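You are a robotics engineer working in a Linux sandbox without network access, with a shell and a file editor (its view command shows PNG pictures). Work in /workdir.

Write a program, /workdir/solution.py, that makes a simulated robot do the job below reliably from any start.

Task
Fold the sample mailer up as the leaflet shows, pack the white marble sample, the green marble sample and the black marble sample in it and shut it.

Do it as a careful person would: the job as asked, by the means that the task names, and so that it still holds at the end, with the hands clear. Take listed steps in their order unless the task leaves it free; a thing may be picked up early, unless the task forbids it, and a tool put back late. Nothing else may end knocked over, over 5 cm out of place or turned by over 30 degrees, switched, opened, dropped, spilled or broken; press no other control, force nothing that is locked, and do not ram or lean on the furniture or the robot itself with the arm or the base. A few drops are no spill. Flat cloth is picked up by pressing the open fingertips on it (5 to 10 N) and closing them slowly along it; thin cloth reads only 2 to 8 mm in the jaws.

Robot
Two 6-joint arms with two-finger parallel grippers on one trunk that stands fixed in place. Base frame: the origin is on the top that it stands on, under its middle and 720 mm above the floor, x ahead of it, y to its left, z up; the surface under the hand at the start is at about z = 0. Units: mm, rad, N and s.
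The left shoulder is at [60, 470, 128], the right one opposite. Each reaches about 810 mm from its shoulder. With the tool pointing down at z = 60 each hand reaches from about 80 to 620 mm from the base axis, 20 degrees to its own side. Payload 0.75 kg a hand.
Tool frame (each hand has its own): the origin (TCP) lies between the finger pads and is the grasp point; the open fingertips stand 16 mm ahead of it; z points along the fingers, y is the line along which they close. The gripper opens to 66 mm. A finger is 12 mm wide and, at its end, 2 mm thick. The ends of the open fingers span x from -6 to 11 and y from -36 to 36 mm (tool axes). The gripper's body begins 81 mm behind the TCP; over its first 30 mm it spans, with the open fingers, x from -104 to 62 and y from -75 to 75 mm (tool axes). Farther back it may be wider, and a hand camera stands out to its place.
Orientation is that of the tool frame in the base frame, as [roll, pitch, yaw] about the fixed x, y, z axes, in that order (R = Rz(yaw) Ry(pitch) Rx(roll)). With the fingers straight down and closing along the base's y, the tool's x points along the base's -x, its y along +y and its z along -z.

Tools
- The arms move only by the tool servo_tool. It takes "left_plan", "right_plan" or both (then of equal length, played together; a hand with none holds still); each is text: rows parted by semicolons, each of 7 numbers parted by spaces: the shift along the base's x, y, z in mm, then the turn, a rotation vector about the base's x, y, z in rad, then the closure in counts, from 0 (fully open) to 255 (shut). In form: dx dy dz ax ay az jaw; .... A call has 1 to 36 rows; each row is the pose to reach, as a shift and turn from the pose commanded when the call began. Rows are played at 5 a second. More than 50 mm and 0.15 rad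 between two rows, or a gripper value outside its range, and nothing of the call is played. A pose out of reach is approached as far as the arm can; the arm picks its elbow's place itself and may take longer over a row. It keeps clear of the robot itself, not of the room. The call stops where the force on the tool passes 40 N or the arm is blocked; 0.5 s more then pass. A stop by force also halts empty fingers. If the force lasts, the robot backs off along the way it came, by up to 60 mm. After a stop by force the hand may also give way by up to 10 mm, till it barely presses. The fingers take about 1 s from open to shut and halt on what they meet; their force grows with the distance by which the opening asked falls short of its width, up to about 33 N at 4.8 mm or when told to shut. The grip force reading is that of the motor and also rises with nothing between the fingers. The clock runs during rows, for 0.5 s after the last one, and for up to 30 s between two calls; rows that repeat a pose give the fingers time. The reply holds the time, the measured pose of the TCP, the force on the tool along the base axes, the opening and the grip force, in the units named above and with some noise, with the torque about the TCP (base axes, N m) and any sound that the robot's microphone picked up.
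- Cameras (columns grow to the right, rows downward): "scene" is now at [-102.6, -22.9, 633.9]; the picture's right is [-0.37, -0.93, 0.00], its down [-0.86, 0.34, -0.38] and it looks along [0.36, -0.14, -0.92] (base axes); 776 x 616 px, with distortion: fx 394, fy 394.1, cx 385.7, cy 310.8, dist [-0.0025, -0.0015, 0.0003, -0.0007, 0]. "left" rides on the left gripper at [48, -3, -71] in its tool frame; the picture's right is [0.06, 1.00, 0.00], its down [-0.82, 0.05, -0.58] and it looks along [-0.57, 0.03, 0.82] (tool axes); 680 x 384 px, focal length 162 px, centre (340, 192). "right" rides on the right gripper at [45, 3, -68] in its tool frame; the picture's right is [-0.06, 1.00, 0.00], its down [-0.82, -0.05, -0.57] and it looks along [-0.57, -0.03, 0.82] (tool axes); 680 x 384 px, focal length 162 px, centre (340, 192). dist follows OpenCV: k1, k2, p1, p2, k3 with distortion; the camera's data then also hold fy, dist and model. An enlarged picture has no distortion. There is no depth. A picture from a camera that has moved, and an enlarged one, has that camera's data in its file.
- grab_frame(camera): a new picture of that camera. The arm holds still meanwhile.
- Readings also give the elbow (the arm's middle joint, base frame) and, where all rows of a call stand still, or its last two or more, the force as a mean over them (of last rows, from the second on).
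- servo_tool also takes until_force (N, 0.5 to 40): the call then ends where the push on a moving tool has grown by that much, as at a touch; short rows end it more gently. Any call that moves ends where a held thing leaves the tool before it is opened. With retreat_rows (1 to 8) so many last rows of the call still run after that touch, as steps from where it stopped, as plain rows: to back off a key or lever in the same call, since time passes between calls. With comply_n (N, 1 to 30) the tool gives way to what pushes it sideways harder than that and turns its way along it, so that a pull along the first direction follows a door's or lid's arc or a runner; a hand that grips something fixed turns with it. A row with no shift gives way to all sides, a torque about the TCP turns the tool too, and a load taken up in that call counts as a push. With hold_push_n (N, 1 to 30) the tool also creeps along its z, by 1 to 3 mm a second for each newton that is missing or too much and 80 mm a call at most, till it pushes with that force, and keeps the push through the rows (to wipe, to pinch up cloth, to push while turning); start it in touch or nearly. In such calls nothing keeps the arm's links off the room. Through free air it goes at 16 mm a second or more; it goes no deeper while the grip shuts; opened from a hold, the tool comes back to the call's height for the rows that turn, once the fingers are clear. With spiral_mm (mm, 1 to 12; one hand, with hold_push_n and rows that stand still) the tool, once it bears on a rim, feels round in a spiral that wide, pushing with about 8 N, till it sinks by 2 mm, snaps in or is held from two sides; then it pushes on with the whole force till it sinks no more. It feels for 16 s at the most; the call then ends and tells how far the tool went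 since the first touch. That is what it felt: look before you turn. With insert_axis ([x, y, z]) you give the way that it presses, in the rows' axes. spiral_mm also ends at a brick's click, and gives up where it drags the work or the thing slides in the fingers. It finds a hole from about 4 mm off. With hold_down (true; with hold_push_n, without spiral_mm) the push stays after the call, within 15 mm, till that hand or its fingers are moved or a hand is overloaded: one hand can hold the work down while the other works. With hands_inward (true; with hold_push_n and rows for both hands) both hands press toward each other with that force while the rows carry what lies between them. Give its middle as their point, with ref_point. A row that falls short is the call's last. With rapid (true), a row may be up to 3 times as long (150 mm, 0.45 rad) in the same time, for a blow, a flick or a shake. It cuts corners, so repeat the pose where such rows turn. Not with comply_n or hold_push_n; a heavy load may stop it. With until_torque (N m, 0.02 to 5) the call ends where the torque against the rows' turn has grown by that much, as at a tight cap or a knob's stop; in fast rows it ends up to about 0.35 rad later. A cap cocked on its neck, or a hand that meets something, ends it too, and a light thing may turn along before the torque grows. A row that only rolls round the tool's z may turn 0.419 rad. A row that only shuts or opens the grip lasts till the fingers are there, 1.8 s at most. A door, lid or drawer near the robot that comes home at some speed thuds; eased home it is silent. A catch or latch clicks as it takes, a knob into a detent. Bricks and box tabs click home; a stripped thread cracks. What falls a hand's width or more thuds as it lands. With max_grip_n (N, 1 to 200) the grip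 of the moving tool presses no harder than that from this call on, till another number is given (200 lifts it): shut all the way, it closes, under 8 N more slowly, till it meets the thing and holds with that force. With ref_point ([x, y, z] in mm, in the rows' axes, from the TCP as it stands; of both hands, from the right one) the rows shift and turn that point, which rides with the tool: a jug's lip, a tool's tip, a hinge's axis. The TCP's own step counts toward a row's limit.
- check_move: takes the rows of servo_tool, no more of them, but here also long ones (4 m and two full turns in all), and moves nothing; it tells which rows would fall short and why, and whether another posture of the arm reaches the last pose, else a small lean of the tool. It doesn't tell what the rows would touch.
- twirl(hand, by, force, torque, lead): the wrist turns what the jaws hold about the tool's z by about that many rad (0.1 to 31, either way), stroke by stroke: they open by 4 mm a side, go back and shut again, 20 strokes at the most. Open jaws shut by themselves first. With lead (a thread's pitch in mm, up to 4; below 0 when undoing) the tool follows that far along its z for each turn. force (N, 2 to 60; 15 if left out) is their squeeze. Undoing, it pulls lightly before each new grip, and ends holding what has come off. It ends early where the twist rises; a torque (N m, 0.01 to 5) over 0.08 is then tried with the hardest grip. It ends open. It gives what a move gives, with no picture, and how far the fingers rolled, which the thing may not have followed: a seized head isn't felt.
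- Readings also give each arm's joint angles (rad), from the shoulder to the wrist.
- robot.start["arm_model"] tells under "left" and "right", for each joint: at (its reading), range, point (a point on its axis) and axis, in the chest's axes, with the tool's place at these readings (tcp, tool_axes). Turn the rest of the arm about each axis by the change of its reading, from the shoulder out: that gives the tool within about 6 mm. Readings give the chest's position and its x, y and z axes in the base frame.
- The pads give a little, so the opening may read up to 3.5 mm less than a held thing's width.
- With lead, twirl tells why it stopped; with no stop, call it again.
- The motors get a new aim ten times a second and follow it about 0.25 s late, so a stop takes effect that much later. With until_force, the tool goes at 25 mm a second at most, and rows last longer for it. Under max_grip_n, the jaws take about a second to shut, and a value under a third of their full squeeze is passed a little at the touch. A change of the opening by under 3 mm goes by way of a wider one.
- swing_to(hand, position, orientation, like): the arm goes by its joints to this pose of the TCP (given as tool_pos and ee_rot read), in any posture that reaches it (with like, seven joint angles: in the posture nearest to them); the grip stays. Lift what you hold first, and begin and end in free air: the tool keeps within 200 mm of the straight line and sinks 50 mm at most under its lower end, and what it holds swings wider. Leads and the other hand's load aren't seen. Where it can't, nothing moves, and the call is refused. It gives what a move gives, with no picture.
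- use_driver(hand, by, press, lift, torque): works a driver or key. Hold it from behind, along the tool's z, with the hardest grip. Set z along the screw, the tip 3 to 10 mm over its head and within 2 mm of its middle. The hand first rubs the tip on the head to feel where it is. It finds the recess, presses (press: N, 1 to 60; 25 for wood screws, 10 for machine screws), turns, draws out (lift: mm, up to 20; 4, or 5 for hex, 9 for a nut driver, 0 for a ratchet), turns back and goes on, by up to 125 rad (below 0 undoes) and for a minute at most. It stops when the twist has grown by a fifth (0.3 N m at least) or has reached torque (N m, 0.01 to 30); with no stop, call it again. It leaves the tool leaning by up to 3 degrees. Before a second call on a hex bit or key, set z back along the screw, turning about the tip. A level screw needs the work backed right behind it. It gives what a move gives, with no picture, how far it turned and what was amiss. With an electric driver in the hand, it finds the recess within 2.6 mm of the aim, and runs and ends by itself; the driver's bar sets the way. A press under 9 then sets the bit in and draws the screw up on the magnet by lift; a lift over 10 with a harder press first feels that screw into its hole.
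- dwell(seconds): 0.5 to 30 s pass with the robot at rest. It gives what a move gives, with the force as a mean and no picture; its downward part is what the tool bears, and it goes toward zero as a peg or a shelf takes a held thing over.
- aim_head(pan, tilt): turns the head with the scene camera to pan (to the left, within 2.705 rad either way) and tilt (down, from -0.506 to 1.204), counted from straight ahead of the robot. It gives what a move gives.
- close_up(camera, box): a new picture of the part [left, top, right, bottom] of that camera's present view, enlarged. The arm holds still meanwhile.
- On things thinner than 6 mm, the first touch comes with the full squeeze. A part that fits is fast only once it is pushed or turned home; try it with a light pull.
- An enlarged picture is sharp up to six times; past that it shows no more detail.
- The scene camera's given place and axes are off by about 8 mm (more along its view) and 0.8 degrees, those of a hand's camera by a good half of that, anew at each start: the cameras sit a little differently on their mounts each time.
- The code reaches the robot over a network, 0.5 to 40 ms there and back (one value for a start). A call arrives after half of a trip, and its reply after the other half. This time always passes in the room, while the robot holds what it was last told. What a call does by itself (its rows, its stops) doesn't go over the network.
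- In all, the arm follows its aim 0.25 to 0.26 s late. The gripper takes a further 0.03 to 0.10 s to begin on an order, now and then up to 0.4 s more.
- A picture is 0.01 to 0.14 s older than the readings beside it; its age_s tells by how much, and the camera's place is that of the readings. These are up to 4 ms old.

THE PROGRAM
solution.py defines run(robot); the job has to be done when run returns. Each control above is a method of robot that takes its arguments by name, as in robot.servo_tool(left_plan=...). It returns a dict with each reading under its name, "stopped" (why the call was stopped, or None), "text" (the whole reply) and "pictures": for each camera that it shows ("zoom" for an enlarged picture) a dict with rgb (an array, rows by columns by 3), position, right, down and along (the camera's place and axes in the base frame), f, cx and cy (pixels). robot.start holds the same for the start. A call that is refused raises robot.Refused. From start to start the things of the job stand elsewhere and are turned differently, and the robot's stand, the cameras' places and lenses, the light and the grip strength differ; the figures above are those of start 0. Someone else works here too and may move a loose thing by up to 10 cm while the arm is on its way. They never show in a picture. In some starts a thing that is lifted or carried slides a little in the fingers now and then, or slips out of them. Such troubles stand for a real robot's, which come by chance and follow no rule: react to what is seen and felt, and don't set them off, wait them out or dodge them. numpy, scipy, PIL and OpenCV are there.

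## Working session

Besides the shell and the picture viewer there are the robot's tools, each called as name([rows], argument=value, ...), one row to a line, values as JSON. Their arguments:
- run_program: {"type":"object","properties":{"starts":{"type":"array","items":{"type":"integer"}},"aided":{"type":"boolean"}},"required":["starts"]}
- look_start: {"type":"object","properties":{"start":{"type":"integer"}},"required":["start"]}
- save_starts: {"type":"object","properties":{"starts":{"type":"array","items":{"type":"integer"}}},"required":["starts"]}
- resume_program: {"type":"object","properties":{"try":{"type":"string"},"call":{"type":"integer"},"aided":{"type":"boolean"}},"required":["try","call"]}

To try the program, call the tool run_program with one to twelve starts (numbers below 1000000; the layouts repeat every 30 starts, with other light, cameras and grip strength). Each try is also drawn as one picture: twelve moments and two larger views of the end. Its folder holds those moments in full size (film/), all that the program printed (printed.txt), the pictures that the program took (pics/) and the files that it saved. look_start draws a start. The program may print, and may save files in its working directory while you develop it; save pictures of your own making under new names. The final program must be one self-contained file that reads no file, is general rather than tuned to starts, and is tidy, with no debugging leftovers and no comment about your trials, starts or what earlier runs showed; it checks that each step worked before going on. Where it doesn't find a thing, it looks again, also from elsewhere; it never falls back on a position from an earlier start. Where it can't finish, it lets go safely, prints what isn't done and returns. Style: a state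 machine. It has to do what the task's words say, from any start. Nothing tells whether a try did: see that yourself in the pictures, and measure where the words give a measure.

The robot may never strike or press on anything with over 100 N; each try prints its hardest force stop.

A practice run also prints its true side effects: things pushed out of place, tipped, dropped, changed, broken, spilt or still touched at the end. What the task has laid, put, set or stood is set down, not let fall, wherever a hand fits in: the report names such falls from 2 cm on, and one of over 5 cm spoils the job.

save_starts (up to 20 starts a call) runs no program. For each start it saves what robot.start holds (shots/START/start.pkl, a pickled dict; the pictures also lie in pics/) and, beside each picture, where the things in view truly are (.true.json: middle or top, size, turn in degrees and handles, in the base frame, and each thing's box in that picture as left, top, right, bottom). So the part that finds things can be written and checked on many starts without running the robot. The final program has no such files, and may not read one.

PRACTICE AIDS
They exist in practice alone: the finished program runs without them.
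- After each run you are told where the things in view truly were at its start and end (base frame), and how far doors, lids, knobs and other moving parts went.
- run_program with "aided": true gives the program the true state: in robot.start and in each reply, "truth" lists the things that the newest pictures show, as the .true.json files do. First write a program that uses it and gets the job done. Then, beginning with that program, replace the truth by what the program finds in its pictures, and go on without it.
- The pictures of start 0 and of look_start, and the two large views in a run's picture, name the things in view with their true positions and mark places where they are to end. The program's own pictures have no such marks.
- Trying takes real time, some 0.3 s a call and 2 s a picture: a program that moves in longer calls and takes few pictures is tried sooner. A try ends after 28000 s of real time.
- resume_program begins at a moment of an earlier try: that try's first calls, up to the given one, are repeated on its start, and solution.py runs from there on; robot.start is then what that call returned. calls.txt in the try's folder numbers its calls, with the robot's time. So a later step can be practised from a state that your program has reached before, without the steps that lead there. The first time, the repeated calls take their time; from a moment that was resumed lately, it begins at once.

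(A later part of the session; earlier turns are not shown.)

```bash
cd /workdir; cat dev/x_prep.py dev/x_fold.py; echo ----; cat dev/e14.py dev/e17.py dev/e19.py
```

```text
class Job: pass
HOME={'left':Pose((230,400,200),DOWN),'right':Pose((280,-420,230),DOWN)}
def side_axes(hand,lean,toward,roll):
    return leaning(lean,toward,roll) if hand=='left' else leaning(lean,-toward,180-roll)
def zoomed(j,F,pts,pad=12):
    px=j.scene.pixels(F.world(pts)); lo,hi=px.min(0)-pad,px.max(0)+pad; c=(lo+hi)/2; half=max((hi-lo)[0]/2,(hi-lo)[1]/2*776/616); hh=half*616/776
    c=np.clip(c,[half,hh],[775-half,615-hh])
    p=j.body.call('close_up',camera='scene',box=[int(c[0]-half),int(c[1]-hh),int(c[0]+half),int(c[1]+hh)])['pictures']['zoom']
    return View(p,j.scene.at,j.scene.axes)
GRIPS=[(u,s*v,0) for u,v in [(0,182),(0,117),(-30,55),(30,55),(85,60),(-85,60),(150,50),(195,50),(178,100),(250,40),(85,112),(-85,112)] for s in (1,-1)]
def reach_ok(a,P):
    d=P[...,:2]-a.points[0][:2]; r=np.linalg.norm(d,axis=-1); t=np.clip((-a.points[0][:2]*d).sum(-1)/r**2,0,1)
    return (r>230)&(r<570)&(np.linalg.norm(a.points[0][:2]+t[...,None]*d,axis=-1)>105)&(np.linalg.norm(P[...,:2],axis=-1)>135)
def drag(j,goal):
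    b=j.body; B=j.box; d=vec(goal.x-B.x,goal.y-B.y,wrap(goal.yaw-B.yaw)); way=[B.moved(d*k) for k in np.linspace(0,1,5)]
    P=np.array([F.world(GRIPS) for F in way]); ok={h:np.flatnonzero(reach_ok(b.arms[h],P).all(0)) for h in HANDS}
    pairs=[((P[:,l,1]-P[:,r,1]).min(),l,r) for l in ok['left'] for r in ok['right']]; pairs=[p for p in pairs if p[0]>190]
    if pairs and abs(d[2])>1: _,l,r=min(pairs,key=lambda p:abs(p[0]-260)); G={'left':l,'right':r}
    else: G={'right':min(ok['right'],key=lambda k:norm(vec(*GRIPS[k])-[40,0,0]))}
    log('grips',{h:GRIPS[k] for h,k in G.items()})
    b.travel(height=60,**{h:Pose(P[0,k]+[0,0,12],DOWN,SHUT) for h,k in G.items()})
    t=b.touch_down(*G); n=1+int(max(norm(P[-1,k]-P[0,k]) for k in G.values())/35)
    for i in range(1,n+1):
        if not b.bear(9,**{h:B.moved(d*i/n).world(GRIPS[k]) for h,k in G.items()}): break
        log(' '.join('%s%s'%(h[0],b.arms[h].force) for h in G))
    b.move(**{h:Pose(b.arms[h].goal.at) for h in G})
    for h in G: b.arms[h].bias[:]=0
    b.travel(height=60,**{h:HOME[h] for h in G})
def prep(robot):
    j=Job(); b=j.body=Body(robot)
    for h in HANDS: b.swing(h,HOME[h].at,DOWN)
    b.call('aim_head',pan=0,tilt=1.1); j.scene=View(b.picture('scene')); j.box=tbox()
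    S=sorted([t for t in Body.truth if t['name']=='marble sample'],key=lambda t:t['centre'][0])
    for t,spot in zip(S,[(30,270),(90,270),(150,275)]):
        R=rot_z(wrap(t['yaw']+45,180)-45)@DOWN; P=vec(*t['centre'][:2],0); R2=rot_z(-90)@DOWN
        b.travel(left=Pose(P+[0,0,50],R,OPEN)); b.move(step=12,left=[Pose(P+[0,0,3])])
        b.move(left=Pose(gap=0),linger=3)
        b.travel(height=60,left=Pose((*spot,30),R2)); b.move(step=12,left=Pose((*spot,2))); b.move(left=Pose(gap=50),linger=3); b.move(left=Pose((*spot,80)))
    b.travel(left=HOME['left'])
    goal=Frame(180,-20,40)
    drag(j,Frame(90,-110,j.box.yaw))
    for it in range(3):
        b.picture('scene'); B=j.box=tbox(); log('box',B.x,B.y,B.yaw)
        if norm(B.origin-goal.origin)<10 and abs(B.yaw-goal.yaw)<4: break
        drag(j,goal)
    v=zoomed(j,j.box,np.c_[OUTLINE,0*OUTLINE[:,0]],20); v,j.box,n=level_camera(v,j.box,(40,22,12,6,3,2,2))
    log('scene',n,v.at-j.scene.at,np.degrees(turn_of(v.axes@j.scene.axes.T)),j.box.x,j.box.y,j.box.yaw); j.scene=View(j.scene.picture,v.at,v.axes)
    for h in HANDS:
        a=b.arms[h]; Ss=[]; s=SIDE[h]
        for (x,y,z),lean,toward,roll in CAL:
            b.move(**{h:b.route(h,Frame(j.box.x,j.box.y),Pose((x,s*y,z),side_axes(h,lean,toward,roll),OPEN),0)},step=45,turn_step=7,linger=1)
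            p=b.picture(h); guess=hand_view(a,p); v,n=place_camera(guess,j.box)
            if n>70: Ss.append(sighting(a,View(p),v)); m=calibrate(a,Ss); a.goal=Pose(a.at,a.axes,OPEN)
        log(h,len(Ss),m,a.joint_error*1e3,a.shift,a.mount[:3],a.mount[3:]*1e3)
        b.travel(height=90,**{h:HOME[h]})
    mark(j,'cal'); return j
CAL=[((40,110,90),0,-90,-90),((30,20,70),5,-90,-10),((-20,30,70),40,-90,0),((110,60,70),35,-150,30),((60,30,90),30,-90,-90),
     ((10,20,70),35,-30,-130),((70,20,70),40,-90,-180),((110,10,90),10,0,-150),((50,130,60),40,-90,-30)]
UP=vec(0,0,1)
def hold(j,h,P,axes,gap=SHUT,force=14,z=CARD,over=70):
    b=j.body; a=b.arms[h]; P=vec(*P,z+gap/2*abs(axes[2,1]))
    b.travel(j.box,over,**{h:Pose(P+[0,0,12],axes,gap)}); b.move(j.box,step=5,**{h:Pose(P+[0,0,3])})
    ok=b.touch_down(h,force=6); a.bias[:]=0
    b.move(linger=1,**{h:Pose(a.at,push=(0,0,-force))}); show(b,h,'hold',j.box); return ok
def finger(at,axes,gap):
    """Pose centre that puts the lower finger's inner corner at the point."""
    y=axes[:,1]*np.sign(axes[2,1]); return np.asarray(at,float)+gap/2*y
ABBR={'fw':'front','bw':'back','l':'lid','tf':'tuck'}
for h in HANDS: ABBR.update({h[0]+k:h+' '+v for k,v in dict(fe='front ear',be='back ear',lw='wing',ow='outer',wt='top',iw='inner').items()})
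def relook(j,tag='',half=170,at=(20,0,40),guess=None):
    d=snap(j,tag,half,at); v=_rich(pickle.load(open('z%03d.pkl'%Body.n,'rb'))[0])
    if not hasattr(j,'ang'): j.ang=dict.fromkeys(NAMES[1:],0.)
    j.ang.update({ABBR[k]:x for k,x in d.items()}); T=tbox()
    F=Frame(T.x-11.2,T.y+5.4,T.yaw+.4) if T else guess or j.box
    m,n=track_flat(v,Mailer(F,j.ang)) if j.ang['left outer']<60 or j.ang['right outer']<60 else (Mailer(F),0)
    j.box=m.frame if n>50 and norm(m.frame.origin-F.origin)<(3 if T else 20) else F
    log('   box %.1f %.1f %.1f n=%d (fit-truth %s %.1f)'%(j.box.x,j.box.y,j.box.yaw,n,(m.frame.origin-F.origin)[:2],m.frame.yaw-F.yaw)); return d
def slide_to(j,goal):
    for it in range(3):
        if norm(j.box.origin-goal.origin)<8 and abs(j.box.yaw-goal.yaw)<3: break
        drag(j,goal); relook(j,'slid',220,(60,0,0),goal)
class Crease:
    def __init__(s,at,toward):
        s.at,s.toward,s.inward=vec(*at,CARD/2),toward,vec(cos(toward),sin(toward),0)
    def out(s,t): return -s.inward*cos(t)+UP*sin(t)
    def on(s,t): return s.inward*sin(t)+UP*cos(t)
    def point(s,r,t,off=0): return s.at+r*s.out(t)-off*s.on(t)
class Worker:
    """One hand's lower fingertip on arcs about a crease, while the other hand holds the blank."""
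    def __init__(s,j,h,c,R,gap=OPEN,brace=.5):
        s.j,s.h,s.c,s.R,s.gap,s.dz,s.brace=j,h,c,R,gap,0,brace; s.a=j.body.arms[h]; s.o=j.body.arms[OTHER[h]]
    def pose(s,r,t,n=0,x=0,off=0): return Pose(finger(s.c.point(r,t,off),s.R,s.gap)+s.dz*UP,s.R,s.gap,push=-n*s.c.out(t)+x*s.c.on(t))
    def go(s,seq,**k):
        j=s.j; P={s.h:[s.pose(*p) for p in seq]}
        if s.brace and s.o.goal.push[2]<0: P[OTHER[s.h]]=[Pose(j.box.local(s.o.goal.at),push=s.o.goal.push[2]*UP-s.brace*p.push*vec(1,1,0)) for p in P[s.h]]
        return j.body.move(j.box,**P,**k)
    def tip(s):
        p=s.j.box.local(s.a.at)-finger(np.zeros(3),s.R,s.gap)-s.dz*UP-s.c.at; x=-p@s.c.inward
        return np.hypot(x,p[2]),np.degrees(np.arctan2(p[2],x))
    def tell(s,tag): log(tag,'r %.1f t %.1f'%s.tip(),'F',s.a.force@s.j.box.axes,'hold',s.o.force@s.j.box.axes,s.j.box.local(s.o.at))
    def land(s,r,over=60):
        b=s.j.body; b.travel(s.j.box,over,**{s.h:s.pose(r,0,off=-14)}); b.move(s.j.box,step=5,**{s.h:s.pose(r,0,off=-2)})
        b.touch_down(s.h,force=5); s.a.bias[:]=0; s.dz+=s.a.at[2]-s.pose(r,0).at[2]
    def pry(s,L,N,T,upto=32):
        s.go([(L+10,0,0,-4),(L,0,2,-4),(L,0,N,-4),(L,0,N,-2)],step=3,linger=1); s.tell('edge')
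        s.go([(L,t,N,T*min(t/14,1)) for t in np.linspace(0,upto,1+int(upto/2.5))[1:]],step=4); s.tell('pried')
        s.go([(L,upto),(L+10,upto),(L+12,8),(L+10,0,0,-3)],step=8)
    def scoop(s,L,r,upto,T=2):
        s.go([(L+5,0,0,-3),(L-7,0,2,-2)],step=4); s.tell('under')
        s.go([(np.interp(t,(0,40),(L-7,r)),t,2*max(0,1-t/60),T*min(t/14,1)*np.interp(t,(30,60),(1,.4))) for t in np.linspace(0,upto,1+int(upto/6))[1:]],step=6); s.tell('raised')
def unhold(j,h,up=25):
    b=j.body; a=b.arms[h]; b.move(**{h:[Pose(a.goal.at),Pose(a.goal.at+[0,0,6]),Pose(a.goal.at+[0,0,10]-up*vec(*a.axes[:2,2],0)/max(norm(a.axes[:2,2]),.2))]})
def note(*a): log(*a)
def expect(j,**k):
    if not hasattr(j,'mailer'): j.mailer=Mailer(j.box)
    j.mailer=Mailer(j.box,j.mailer.angles).bent({ABBR[n]:v for n,v in k.items()})
def home(j,*hs,over=120): j.body.travel(height=over,**{h:HOME[h] for h in hs})
def sideways(h,L,T=0): return side_axes(h,L,-90,0)@rot_y(-T)
def carry(j,goal,v=182):
    b=j.body
    for it in range(3):
        B=j.box; d=vec(goal.x-B.x,goal.y-B.y,wrap(goal.yaw-B.yaw))
        if norm(d[:2])<8 and abs(d[2])<3: break
        b.travel(B,90,**{h:Pose((-15,SIDE[h]*v,14),sideways(h,10),SHUT) for h in HANDS}); b.touch_down(*HANDS)
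        n=1+int((norm(d[:2])+abs(d[2])*3)/35)
        for i in range(1,n+1):
            F=B.moved(d*i/n); P={}; j.box=F; expect(j)
            for h in HANDS:
                a=b.arms[h]; way=vec(*(F.world((-15,SIDE[h]*v,0))-a.goal.at)[:2],0); push=9*(SLIDING_FRICTION*way/max(norm(way),3)-UP)
                P[h]=[Pose(vec(*a.goal.at[:2],a.at[2])+k*way,B.moved(d*(i-1+k)/n).axes@sideways(h,10),push=push) for k in (.2,1)]
            b.move(step=12,**P)
        b.move(**{h:[Pose(b.arms[h].goal.at),Pose(b.arms[h].goal.at+[0,0,20])] for h in HANDS})
        for h in HANDS: b.arms[h].bias[:]=0
        j.box=goal; expect(j); relook(j,'carried',200,(20,0,40),goal)
def ear(j,h,end,top):
    b=j.body; s=SIDE[h]; key=h[0]+('be' if end>0 else 'fe')
    R=lambda f:side_axes(h,50,np.interp(f,(0,60),(-98,-86)),0) if end>0 else side_axes(h,48,-98,165)
    def P(f,x=0):
        d,n=vec(-end*sin(f),s*cos(f),0),vec(end*cos(f),s*sin(f),0); r=np.interp(f,(90,140),(43,32 if end>0 else 40))
        return Pose(vec(end*WALL_U,s*EAR_V,18)+r*d+(3.5+4*abs(cos(f)))*n,R(f),SHUT,push=-x*n)
    f0=-20 if end>0 else -30; first=P(f0); first.at[0]+=end*17; out=Pose(first.at+[0,35*s,0],first.axes,SHUT)
    b.travel(j.box,70,**{h:out}); b.move(j.box,step=12,**{h:first}); expect(j,**{key:top})
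    b.move(j.box,step=10,**{h:[P(f,1) for f in np.linspace(f0,top,14)]}); show(b,h,'ear',j.box)
    b.call('dwell',seconds=5); snap(j,'ear held',130,(0,0,30))
    b.move(j.box,step=12,**{h:[P(f) for f in np.linspace(top,60,6)[1:]]+[Pose(P(60).at+[0,45*s,30])]}); expect(j,**{key:85})
def wall_axes(o): return side_axes(o,16,-90,90)
def wall_at(o): return vec(-WALL_U,SIDE[o]*48,34)
def grip_front(j,o,fw=80):
    b=j.body; P=wall_at(o); R=wall_axes(o); Q=P-[42*cos(fw),0,0]
    b.travel(j.box,90,**{o:Pose(Q-R[:,2]*50,R,40)}); b.move(j.box,step=12,**{o:Pose(Q)}); b.move(j.box,step=3,**{o:[Pose(P,gap=12),Pose(gap=0)]},linger=3); show(b,o,'grip',j.box); expect(j,fw=90)
def press(j,o,f=12):
    b=j.body; b.move(linger=1,**{o:Pose(vec(*b.arms[o].goal.at[:2],b.arms[o].at[2]),push=(0,0,-f))}); show(b,o,'press',j.box)
def ungrip(j,o):
    b=j.body; a=b.arms[o]; b.move(**{o:[Pose(a.goal.at),Pose(gap=36)]},linger=2); b.move(**{o:Pose(a.goal.at-55*a.goal.axes[:,2])})
def flap(j,h,tilt=6):
    b=j.body; s=SIDE[h]; o=OTHER[h]; U=-30
    c=Crease((U,s*WALL_V),-90*s); w=Worker(j,h,c,sideways(h,56),brace=0); L=EDGE_V-WALL_V
    b.travel(j.box,60,**{h:w.pose(L+14,4)})
    P,R=j.box.local(b.arms[o].goal.at),j.box.axes.T@b.arms[o].goal.axes; piv=vec(0,-s*WALL_V,0); T=rot_x(s*tilt)
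    b.move(j.box,turn_step=2,linger=1,**{o:Pose(piv+T@(P-piv),T@R)}); show(b,o,'tilt',j.box); snap(j,'tilted',130,(0,s*120,30))
    w.go([(L-13,4)],step=8); w.tell('under')
    b.move(j.box,turn_step=3,**{o:Pose(P,R)}); press(j,o); snap(j,'down',130,(0,s*120,30))
    w.go([(L-15,t,0,1) for t in np.linspace(4,88,12)[1:]],step=10); w.tell('raised'); expect(j,**{h[0]+'ow':80}); b.call('dwell',seconds=3); d=snap(j,'',130,(0,s*90,30)); assert d.get(h[0]+'ow',90)>50
    w.go([(L-16,t) for t in (70,55,40)]+[(L+20,30)],step=14); expect(j,**{h[0]+'ow':38}); snap(j,'',130,(0,s*90,30)); mark(j,h+'up')
def roll(j,h):
    b=j.body; s=SIDE[h]; U=-15; o=OTHER[h]
    def B(v,z,L,gap,x=(0,0)):
        return Pose((U,s*(v+gap/2*cos(L)),z-gap/2*sin(L)),side_axes(h,L,-90,180),gap,push=(0,s*x[0],x[1]))
    arc=lambda t,r:(WALL_V+r*cos(t)+3*sin(t),1.5+r*sin(t)-3*cos(t))
    b.travel(j.box,70,**{h:B(235,70,20,0)})
    b.move(j.box,step=14,**{h:[B(*arc(15,140),20,0),B(*arc(18,120),20,0)]+[B(*arc(t,r),22,g) for t,r,g in ((35,115,0),(50,110,20),(65,106,45),(80,106,66),(90,106,66))]}); expect(j,**{h[0]+'ow':90}); snap(j,'upright',110,(0,s*70,50))
    def R(psi):
        v0=np.interp(psi,(0,90),(WALL_V,WALL_V-7)); r=np.interp(psi,(0,90,180),(47,41,44)); off=np.interp(psi,(0,90,180),(3,1.5,1.5))
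        v,z=v0-r*sin(psi)+off*cos(psi),59.5+r*cos(psi)+off*sin(psi); L=np.interp(psi,(90,150,180),(22,8,2))
        return B(v,z,L,min(66,(np.interp(psi,(120,170),(94,90))-v)/cos(L)),(-2*cos(psi)*(psi<90),-2*sin(psi)*(psi<130)))
    for a0,a1 in ((0,25),(25,65),(65,100),(100,135),(135,165)):
        b.move(j.box,step=8,**{h:[R(p) for p in np.linspace(a0,a1,5)[1:]]}); expect(j,**{h[0]+'wt':min(a1,90),h[0]+'iw':max(a1-90,0)}); show(b,h,a1,j.box); snap(j,'roll',110,(0,s*70,50))
    b.move(j.box,step=4,**{h:R(180)}); b.move(linger=2,**{h:Pose(gap=0)}); show(b,h,'pinch',j.box); snap(j,'pinched',110,(0,s*70,50))
    b.move(linger=2,**{h:Pose(gap=46)}); P=j.box.local(b.arms[h].goal.at); b.move(j.box,**{h:[Pose(P+[0,0,70]),Pose(P+[0,s*120,70])]}); snap(j,'free',110,(0,s*70,50))
def hold_base(j,o):
    R=side_axes(o,16,-90,180); j.body.travel(j.box,85,**{o:Pose((-13,SIDE[o]*190,85),R,SHUT)}); hold(j,o,(-13,SIDE[o]*25),R,force=14,over=85)
def leave_base(j,o):
    s=SIDE[o]; P=j.box.local(j.body.arms[o].goal.at); j.body.move(j.box,**{o:[Pose(P),Pose(P+[0,0,15]),Pose(P+[0,s*25,45]),Pose(P+[0,s*55,75]),Pose(P+[0,s*190,80])]})
def grip_tuck(j,o,bw=73,to=91):
    b=j.body; back=Crease((WALL_U,SIDE[o]*48),180); r=TUCK_U-WALL_U+22
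    def P(x,gap,dv=0): return Pose(back.point(r,x)+[0,SIDE[o]*dv,0],side_axes(o,25,np.interp(x,(73,90),(-70,-90)),np.interp(x,(73,90),(70,90))),gap)
    b.travel(j.box,150,**{o:P(bw+3,60,110)}); b.move(j.box,step=15,**{o:P(bw+3,60)}); b.move(j.box,step=8,**{o:[P(84,20),P(to,0)]},linger=3); expect(j,bw=to); show(b,o,'tuck',j.box)
def ungrip_front(j,o):
    b=j.body; P=wall_at(o); b.move(j.box,step=2,**{o:[Pose(P),Pose(P+[1.5,0,0])]+[Pose(gap=g) for g in (6,10,15,22,36)]},linger=1); a=b.arms[o]; b.move(**{o:Pose(a.goal.at-55*a.goal.axes[:,2])})
def seat(j,h):
    b=j.body; s=SIDE[h]; R=side_axes(h,12,-90,180)
    b.travel(j.box,90,**{h:Pose((-15,s*84,72),R,SHUT)}); b.move(j.box,step=4,**{h:Pose((-15,s*84,64))}); b.touch_down(h,force=6); b.arms[h].bias[:]=0; press(j,h,12); snap(j,'seated',110,(0,s*70,50))
    b.move(j.box,**{h:[Pose((-15,s*84,85)),Pose((-15,s*200,85))]}); snap(j,'free',110,(0,s*70,50))
----
def run(robot):
    j=restore(robot,'030','A'); b=j.body; expect(j)
    for k in HANDS: b.swing(k,HOME[k].at,DOWN)
    hold(j,'left',(15,-50),leaning(35,205,0),force=12); c=Crease((-WALL_U,-55),0)
    w=Worker(j,'right',c,leaning(56,0,0)); w.land(68); w.pry(58.2,10,3); snap(j,'',100,(-50,0,0)); w.scoop(58.2,44,75); expect(j,fw=75); d=snap(j,'',100,(-50,0,0)); assert d.get('fw',90)>55
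    w.go([(44,45),(75,35)],step=12); expect(j,fw=35); w.gap=0; w.R=leaning(40,0,0); w.brace=0; w.go([(80,20),(46,20)],step=12); snap(j,'',100,(-50,0,0))
    def back(t0): w.go([(44,t) for t in np.linspace(t0,35,8)],step=12); snap(j,'free',100,(-50,0,0)); b.call('dwell',seconds=5); snap(j,'free 5s',100,(-50,0,0))
    for top,F,wait in ((120,1,0),(145,1,0),(145,1,5),(155,2,0),(158,4,0),(158,4,5),(158,4,15)):
        w.go([(44,t,0,F*(t==top)) for t in np.linspace(40,top,12)],step=12); w.tell(top)
        if wait: b.call('dwell',seconds=wait)
        snap(j,'held %d'%wait,100,(-50,0,0)); back(top)
    w.go([(80,35)]); unhold(j,'left'); home(j,'left','right'); relook(j,'front',200,(60,0,40)); mark(j,'front')
def back_wall(j):
    b=j.body; h='left'
    hold(j,'right',(160,-10),leaning(30,60,180),force=12,over=90)
    tuck=Crease((TUCK_U,0),180); back=Crease((WALL_U,0),180)
    w=Worker(j,h,tuck,leaning(56,180)); w.land(61); w.pry(51.1,11,3); w.scoop(51.1,28,30); d=snap(j,'',100,(230,0,0)); assert d.get('tf',40)>15
    w.gap=0; w.go([(28,28)],step=8,linger=2); w.tell('grip'); t=34
    unhold(j,'right'); hold(j,'right',(-12,-138),leaning(38,90,180),force=12,over=90)
    def P(x):
        f=max(t,min(x,112)); return Pose(back.point(TUCK_U-WALL_U,x)+28*tuck.out(max(f,x)),leaning(90-f,180),0,push=1.5*back.out(x)+back.on(x))
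    def to(x0,x): b.move(j.box,step=12,left=[P(y) for y in np.linspace(x0,x,9)[1:]]); expect(j,bw=x,tf=max(t-x,0))
    to(0,120); b.call('dwell',seconds=2); to(120,60)
    b.move(left=Pose(gap=40),linger=2); b.move(left=Pose(b.arms[h].goal.at-45*b.arms[h].goal.axes[:,2])); snap(j,'free',150,(100,0,60)); expect(j,bw=55,tf=0)
    R=leaning(66,180)
    b.move(j.box,left=[Pose((235,0,170),leaning(50,180),0),Pose((225,0,45),R),Pose((110,0,45))])
    Q=lambda x,F=0:Pose(back.point(46,x,2),leaning(np.interp(x,(70,125),(66,30)),180),0,push=F*back.on(x))
    b.move(j.box,step=10,left=[Q(x) for x in (55,70,85,100,115,130)]+[Q(140,3),Q(148,8)],linger=1); expect(j,bw=146); b.call('dwell',seconds=5); snap(j,'held',150,(40,0,60))
    b.move(j.box,step=10,left=[Q(x) for x in (140,125,110,95,80,65)]+[Pose((150,0,50))]); expect(j,bw=84); snap(j,'free',150,(40,0,60))
    unhold(j,'right'); b.move(j.box,left=[Pose((190,0,70)),Pose((170,200,100),leaning(30,180))]); home(j,'left','right'); relook(j,'back',200,(20,0,60)); mark(j,'back')
def run(robot):
    j=restore(robot,'033','front'); b=j.body; expect(j,fw=86)
    back_wall(j)
    carry(j,Frame(225,0,0)); mark(j,'B')
    for h in HANDS:
        o=OTHER[h]; hold(j,o,(0,-SIDE[h]*165),sideways(o,12),force=10)
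        ear(j,h,-1,150); ear(j,h,1,140); unhold(j,o); relook(j,'ears',200,(20,0,40))
    mark(j,'ears')
    for h in HANDS:
        flap(j,h); roll(j,h); home(j,*HANDS); relook(j,'side',200); mark(j,h+'side')
def run(robot):
    j=restore(robot,'038','rightup'); b=j.body; expect(j,fw=90,bw=73,lfe=80,rfe=85,lbe=80,rbe=85,row=44)
    ungrip_front(j,'left'); home(j,'left'); d=relook(j,'rel',200); grip_tuck2(j,'left',d.get('bw',73)); relook(j,'pulled',200); ok=roll2(j,'right'); ungrip_tuck(j,'left'); home(j,*HANDS); relook(j,'side',200); mark(j,'rside'); assert ok or Body.truth is None
    grip_front(j,'right',87); flap(j,'left'); ok=roll2(j,'left'); ungrip_front(j,'right'); home(j,*HANDS); relook(j,'side',200); mark(j,'tray'); assert ok or Body.truth is None
    pack(j); home(j,'left'); relook(j,'packed',200); mark(j,'packed')
    hold_side(j,'left'); wing(j,'right',17); ungrip(j,'left'); home(j,*HANDS); relook(j,'wing',200); mark(j,'wing')
    hold_side(j,'right'); tuck(j,'left'); wing(j,'left',13); ungrip(j,'right'); home(j,*HANDS); relook(j,'wings',200); mark(j,'wings')
    shut(j)
```

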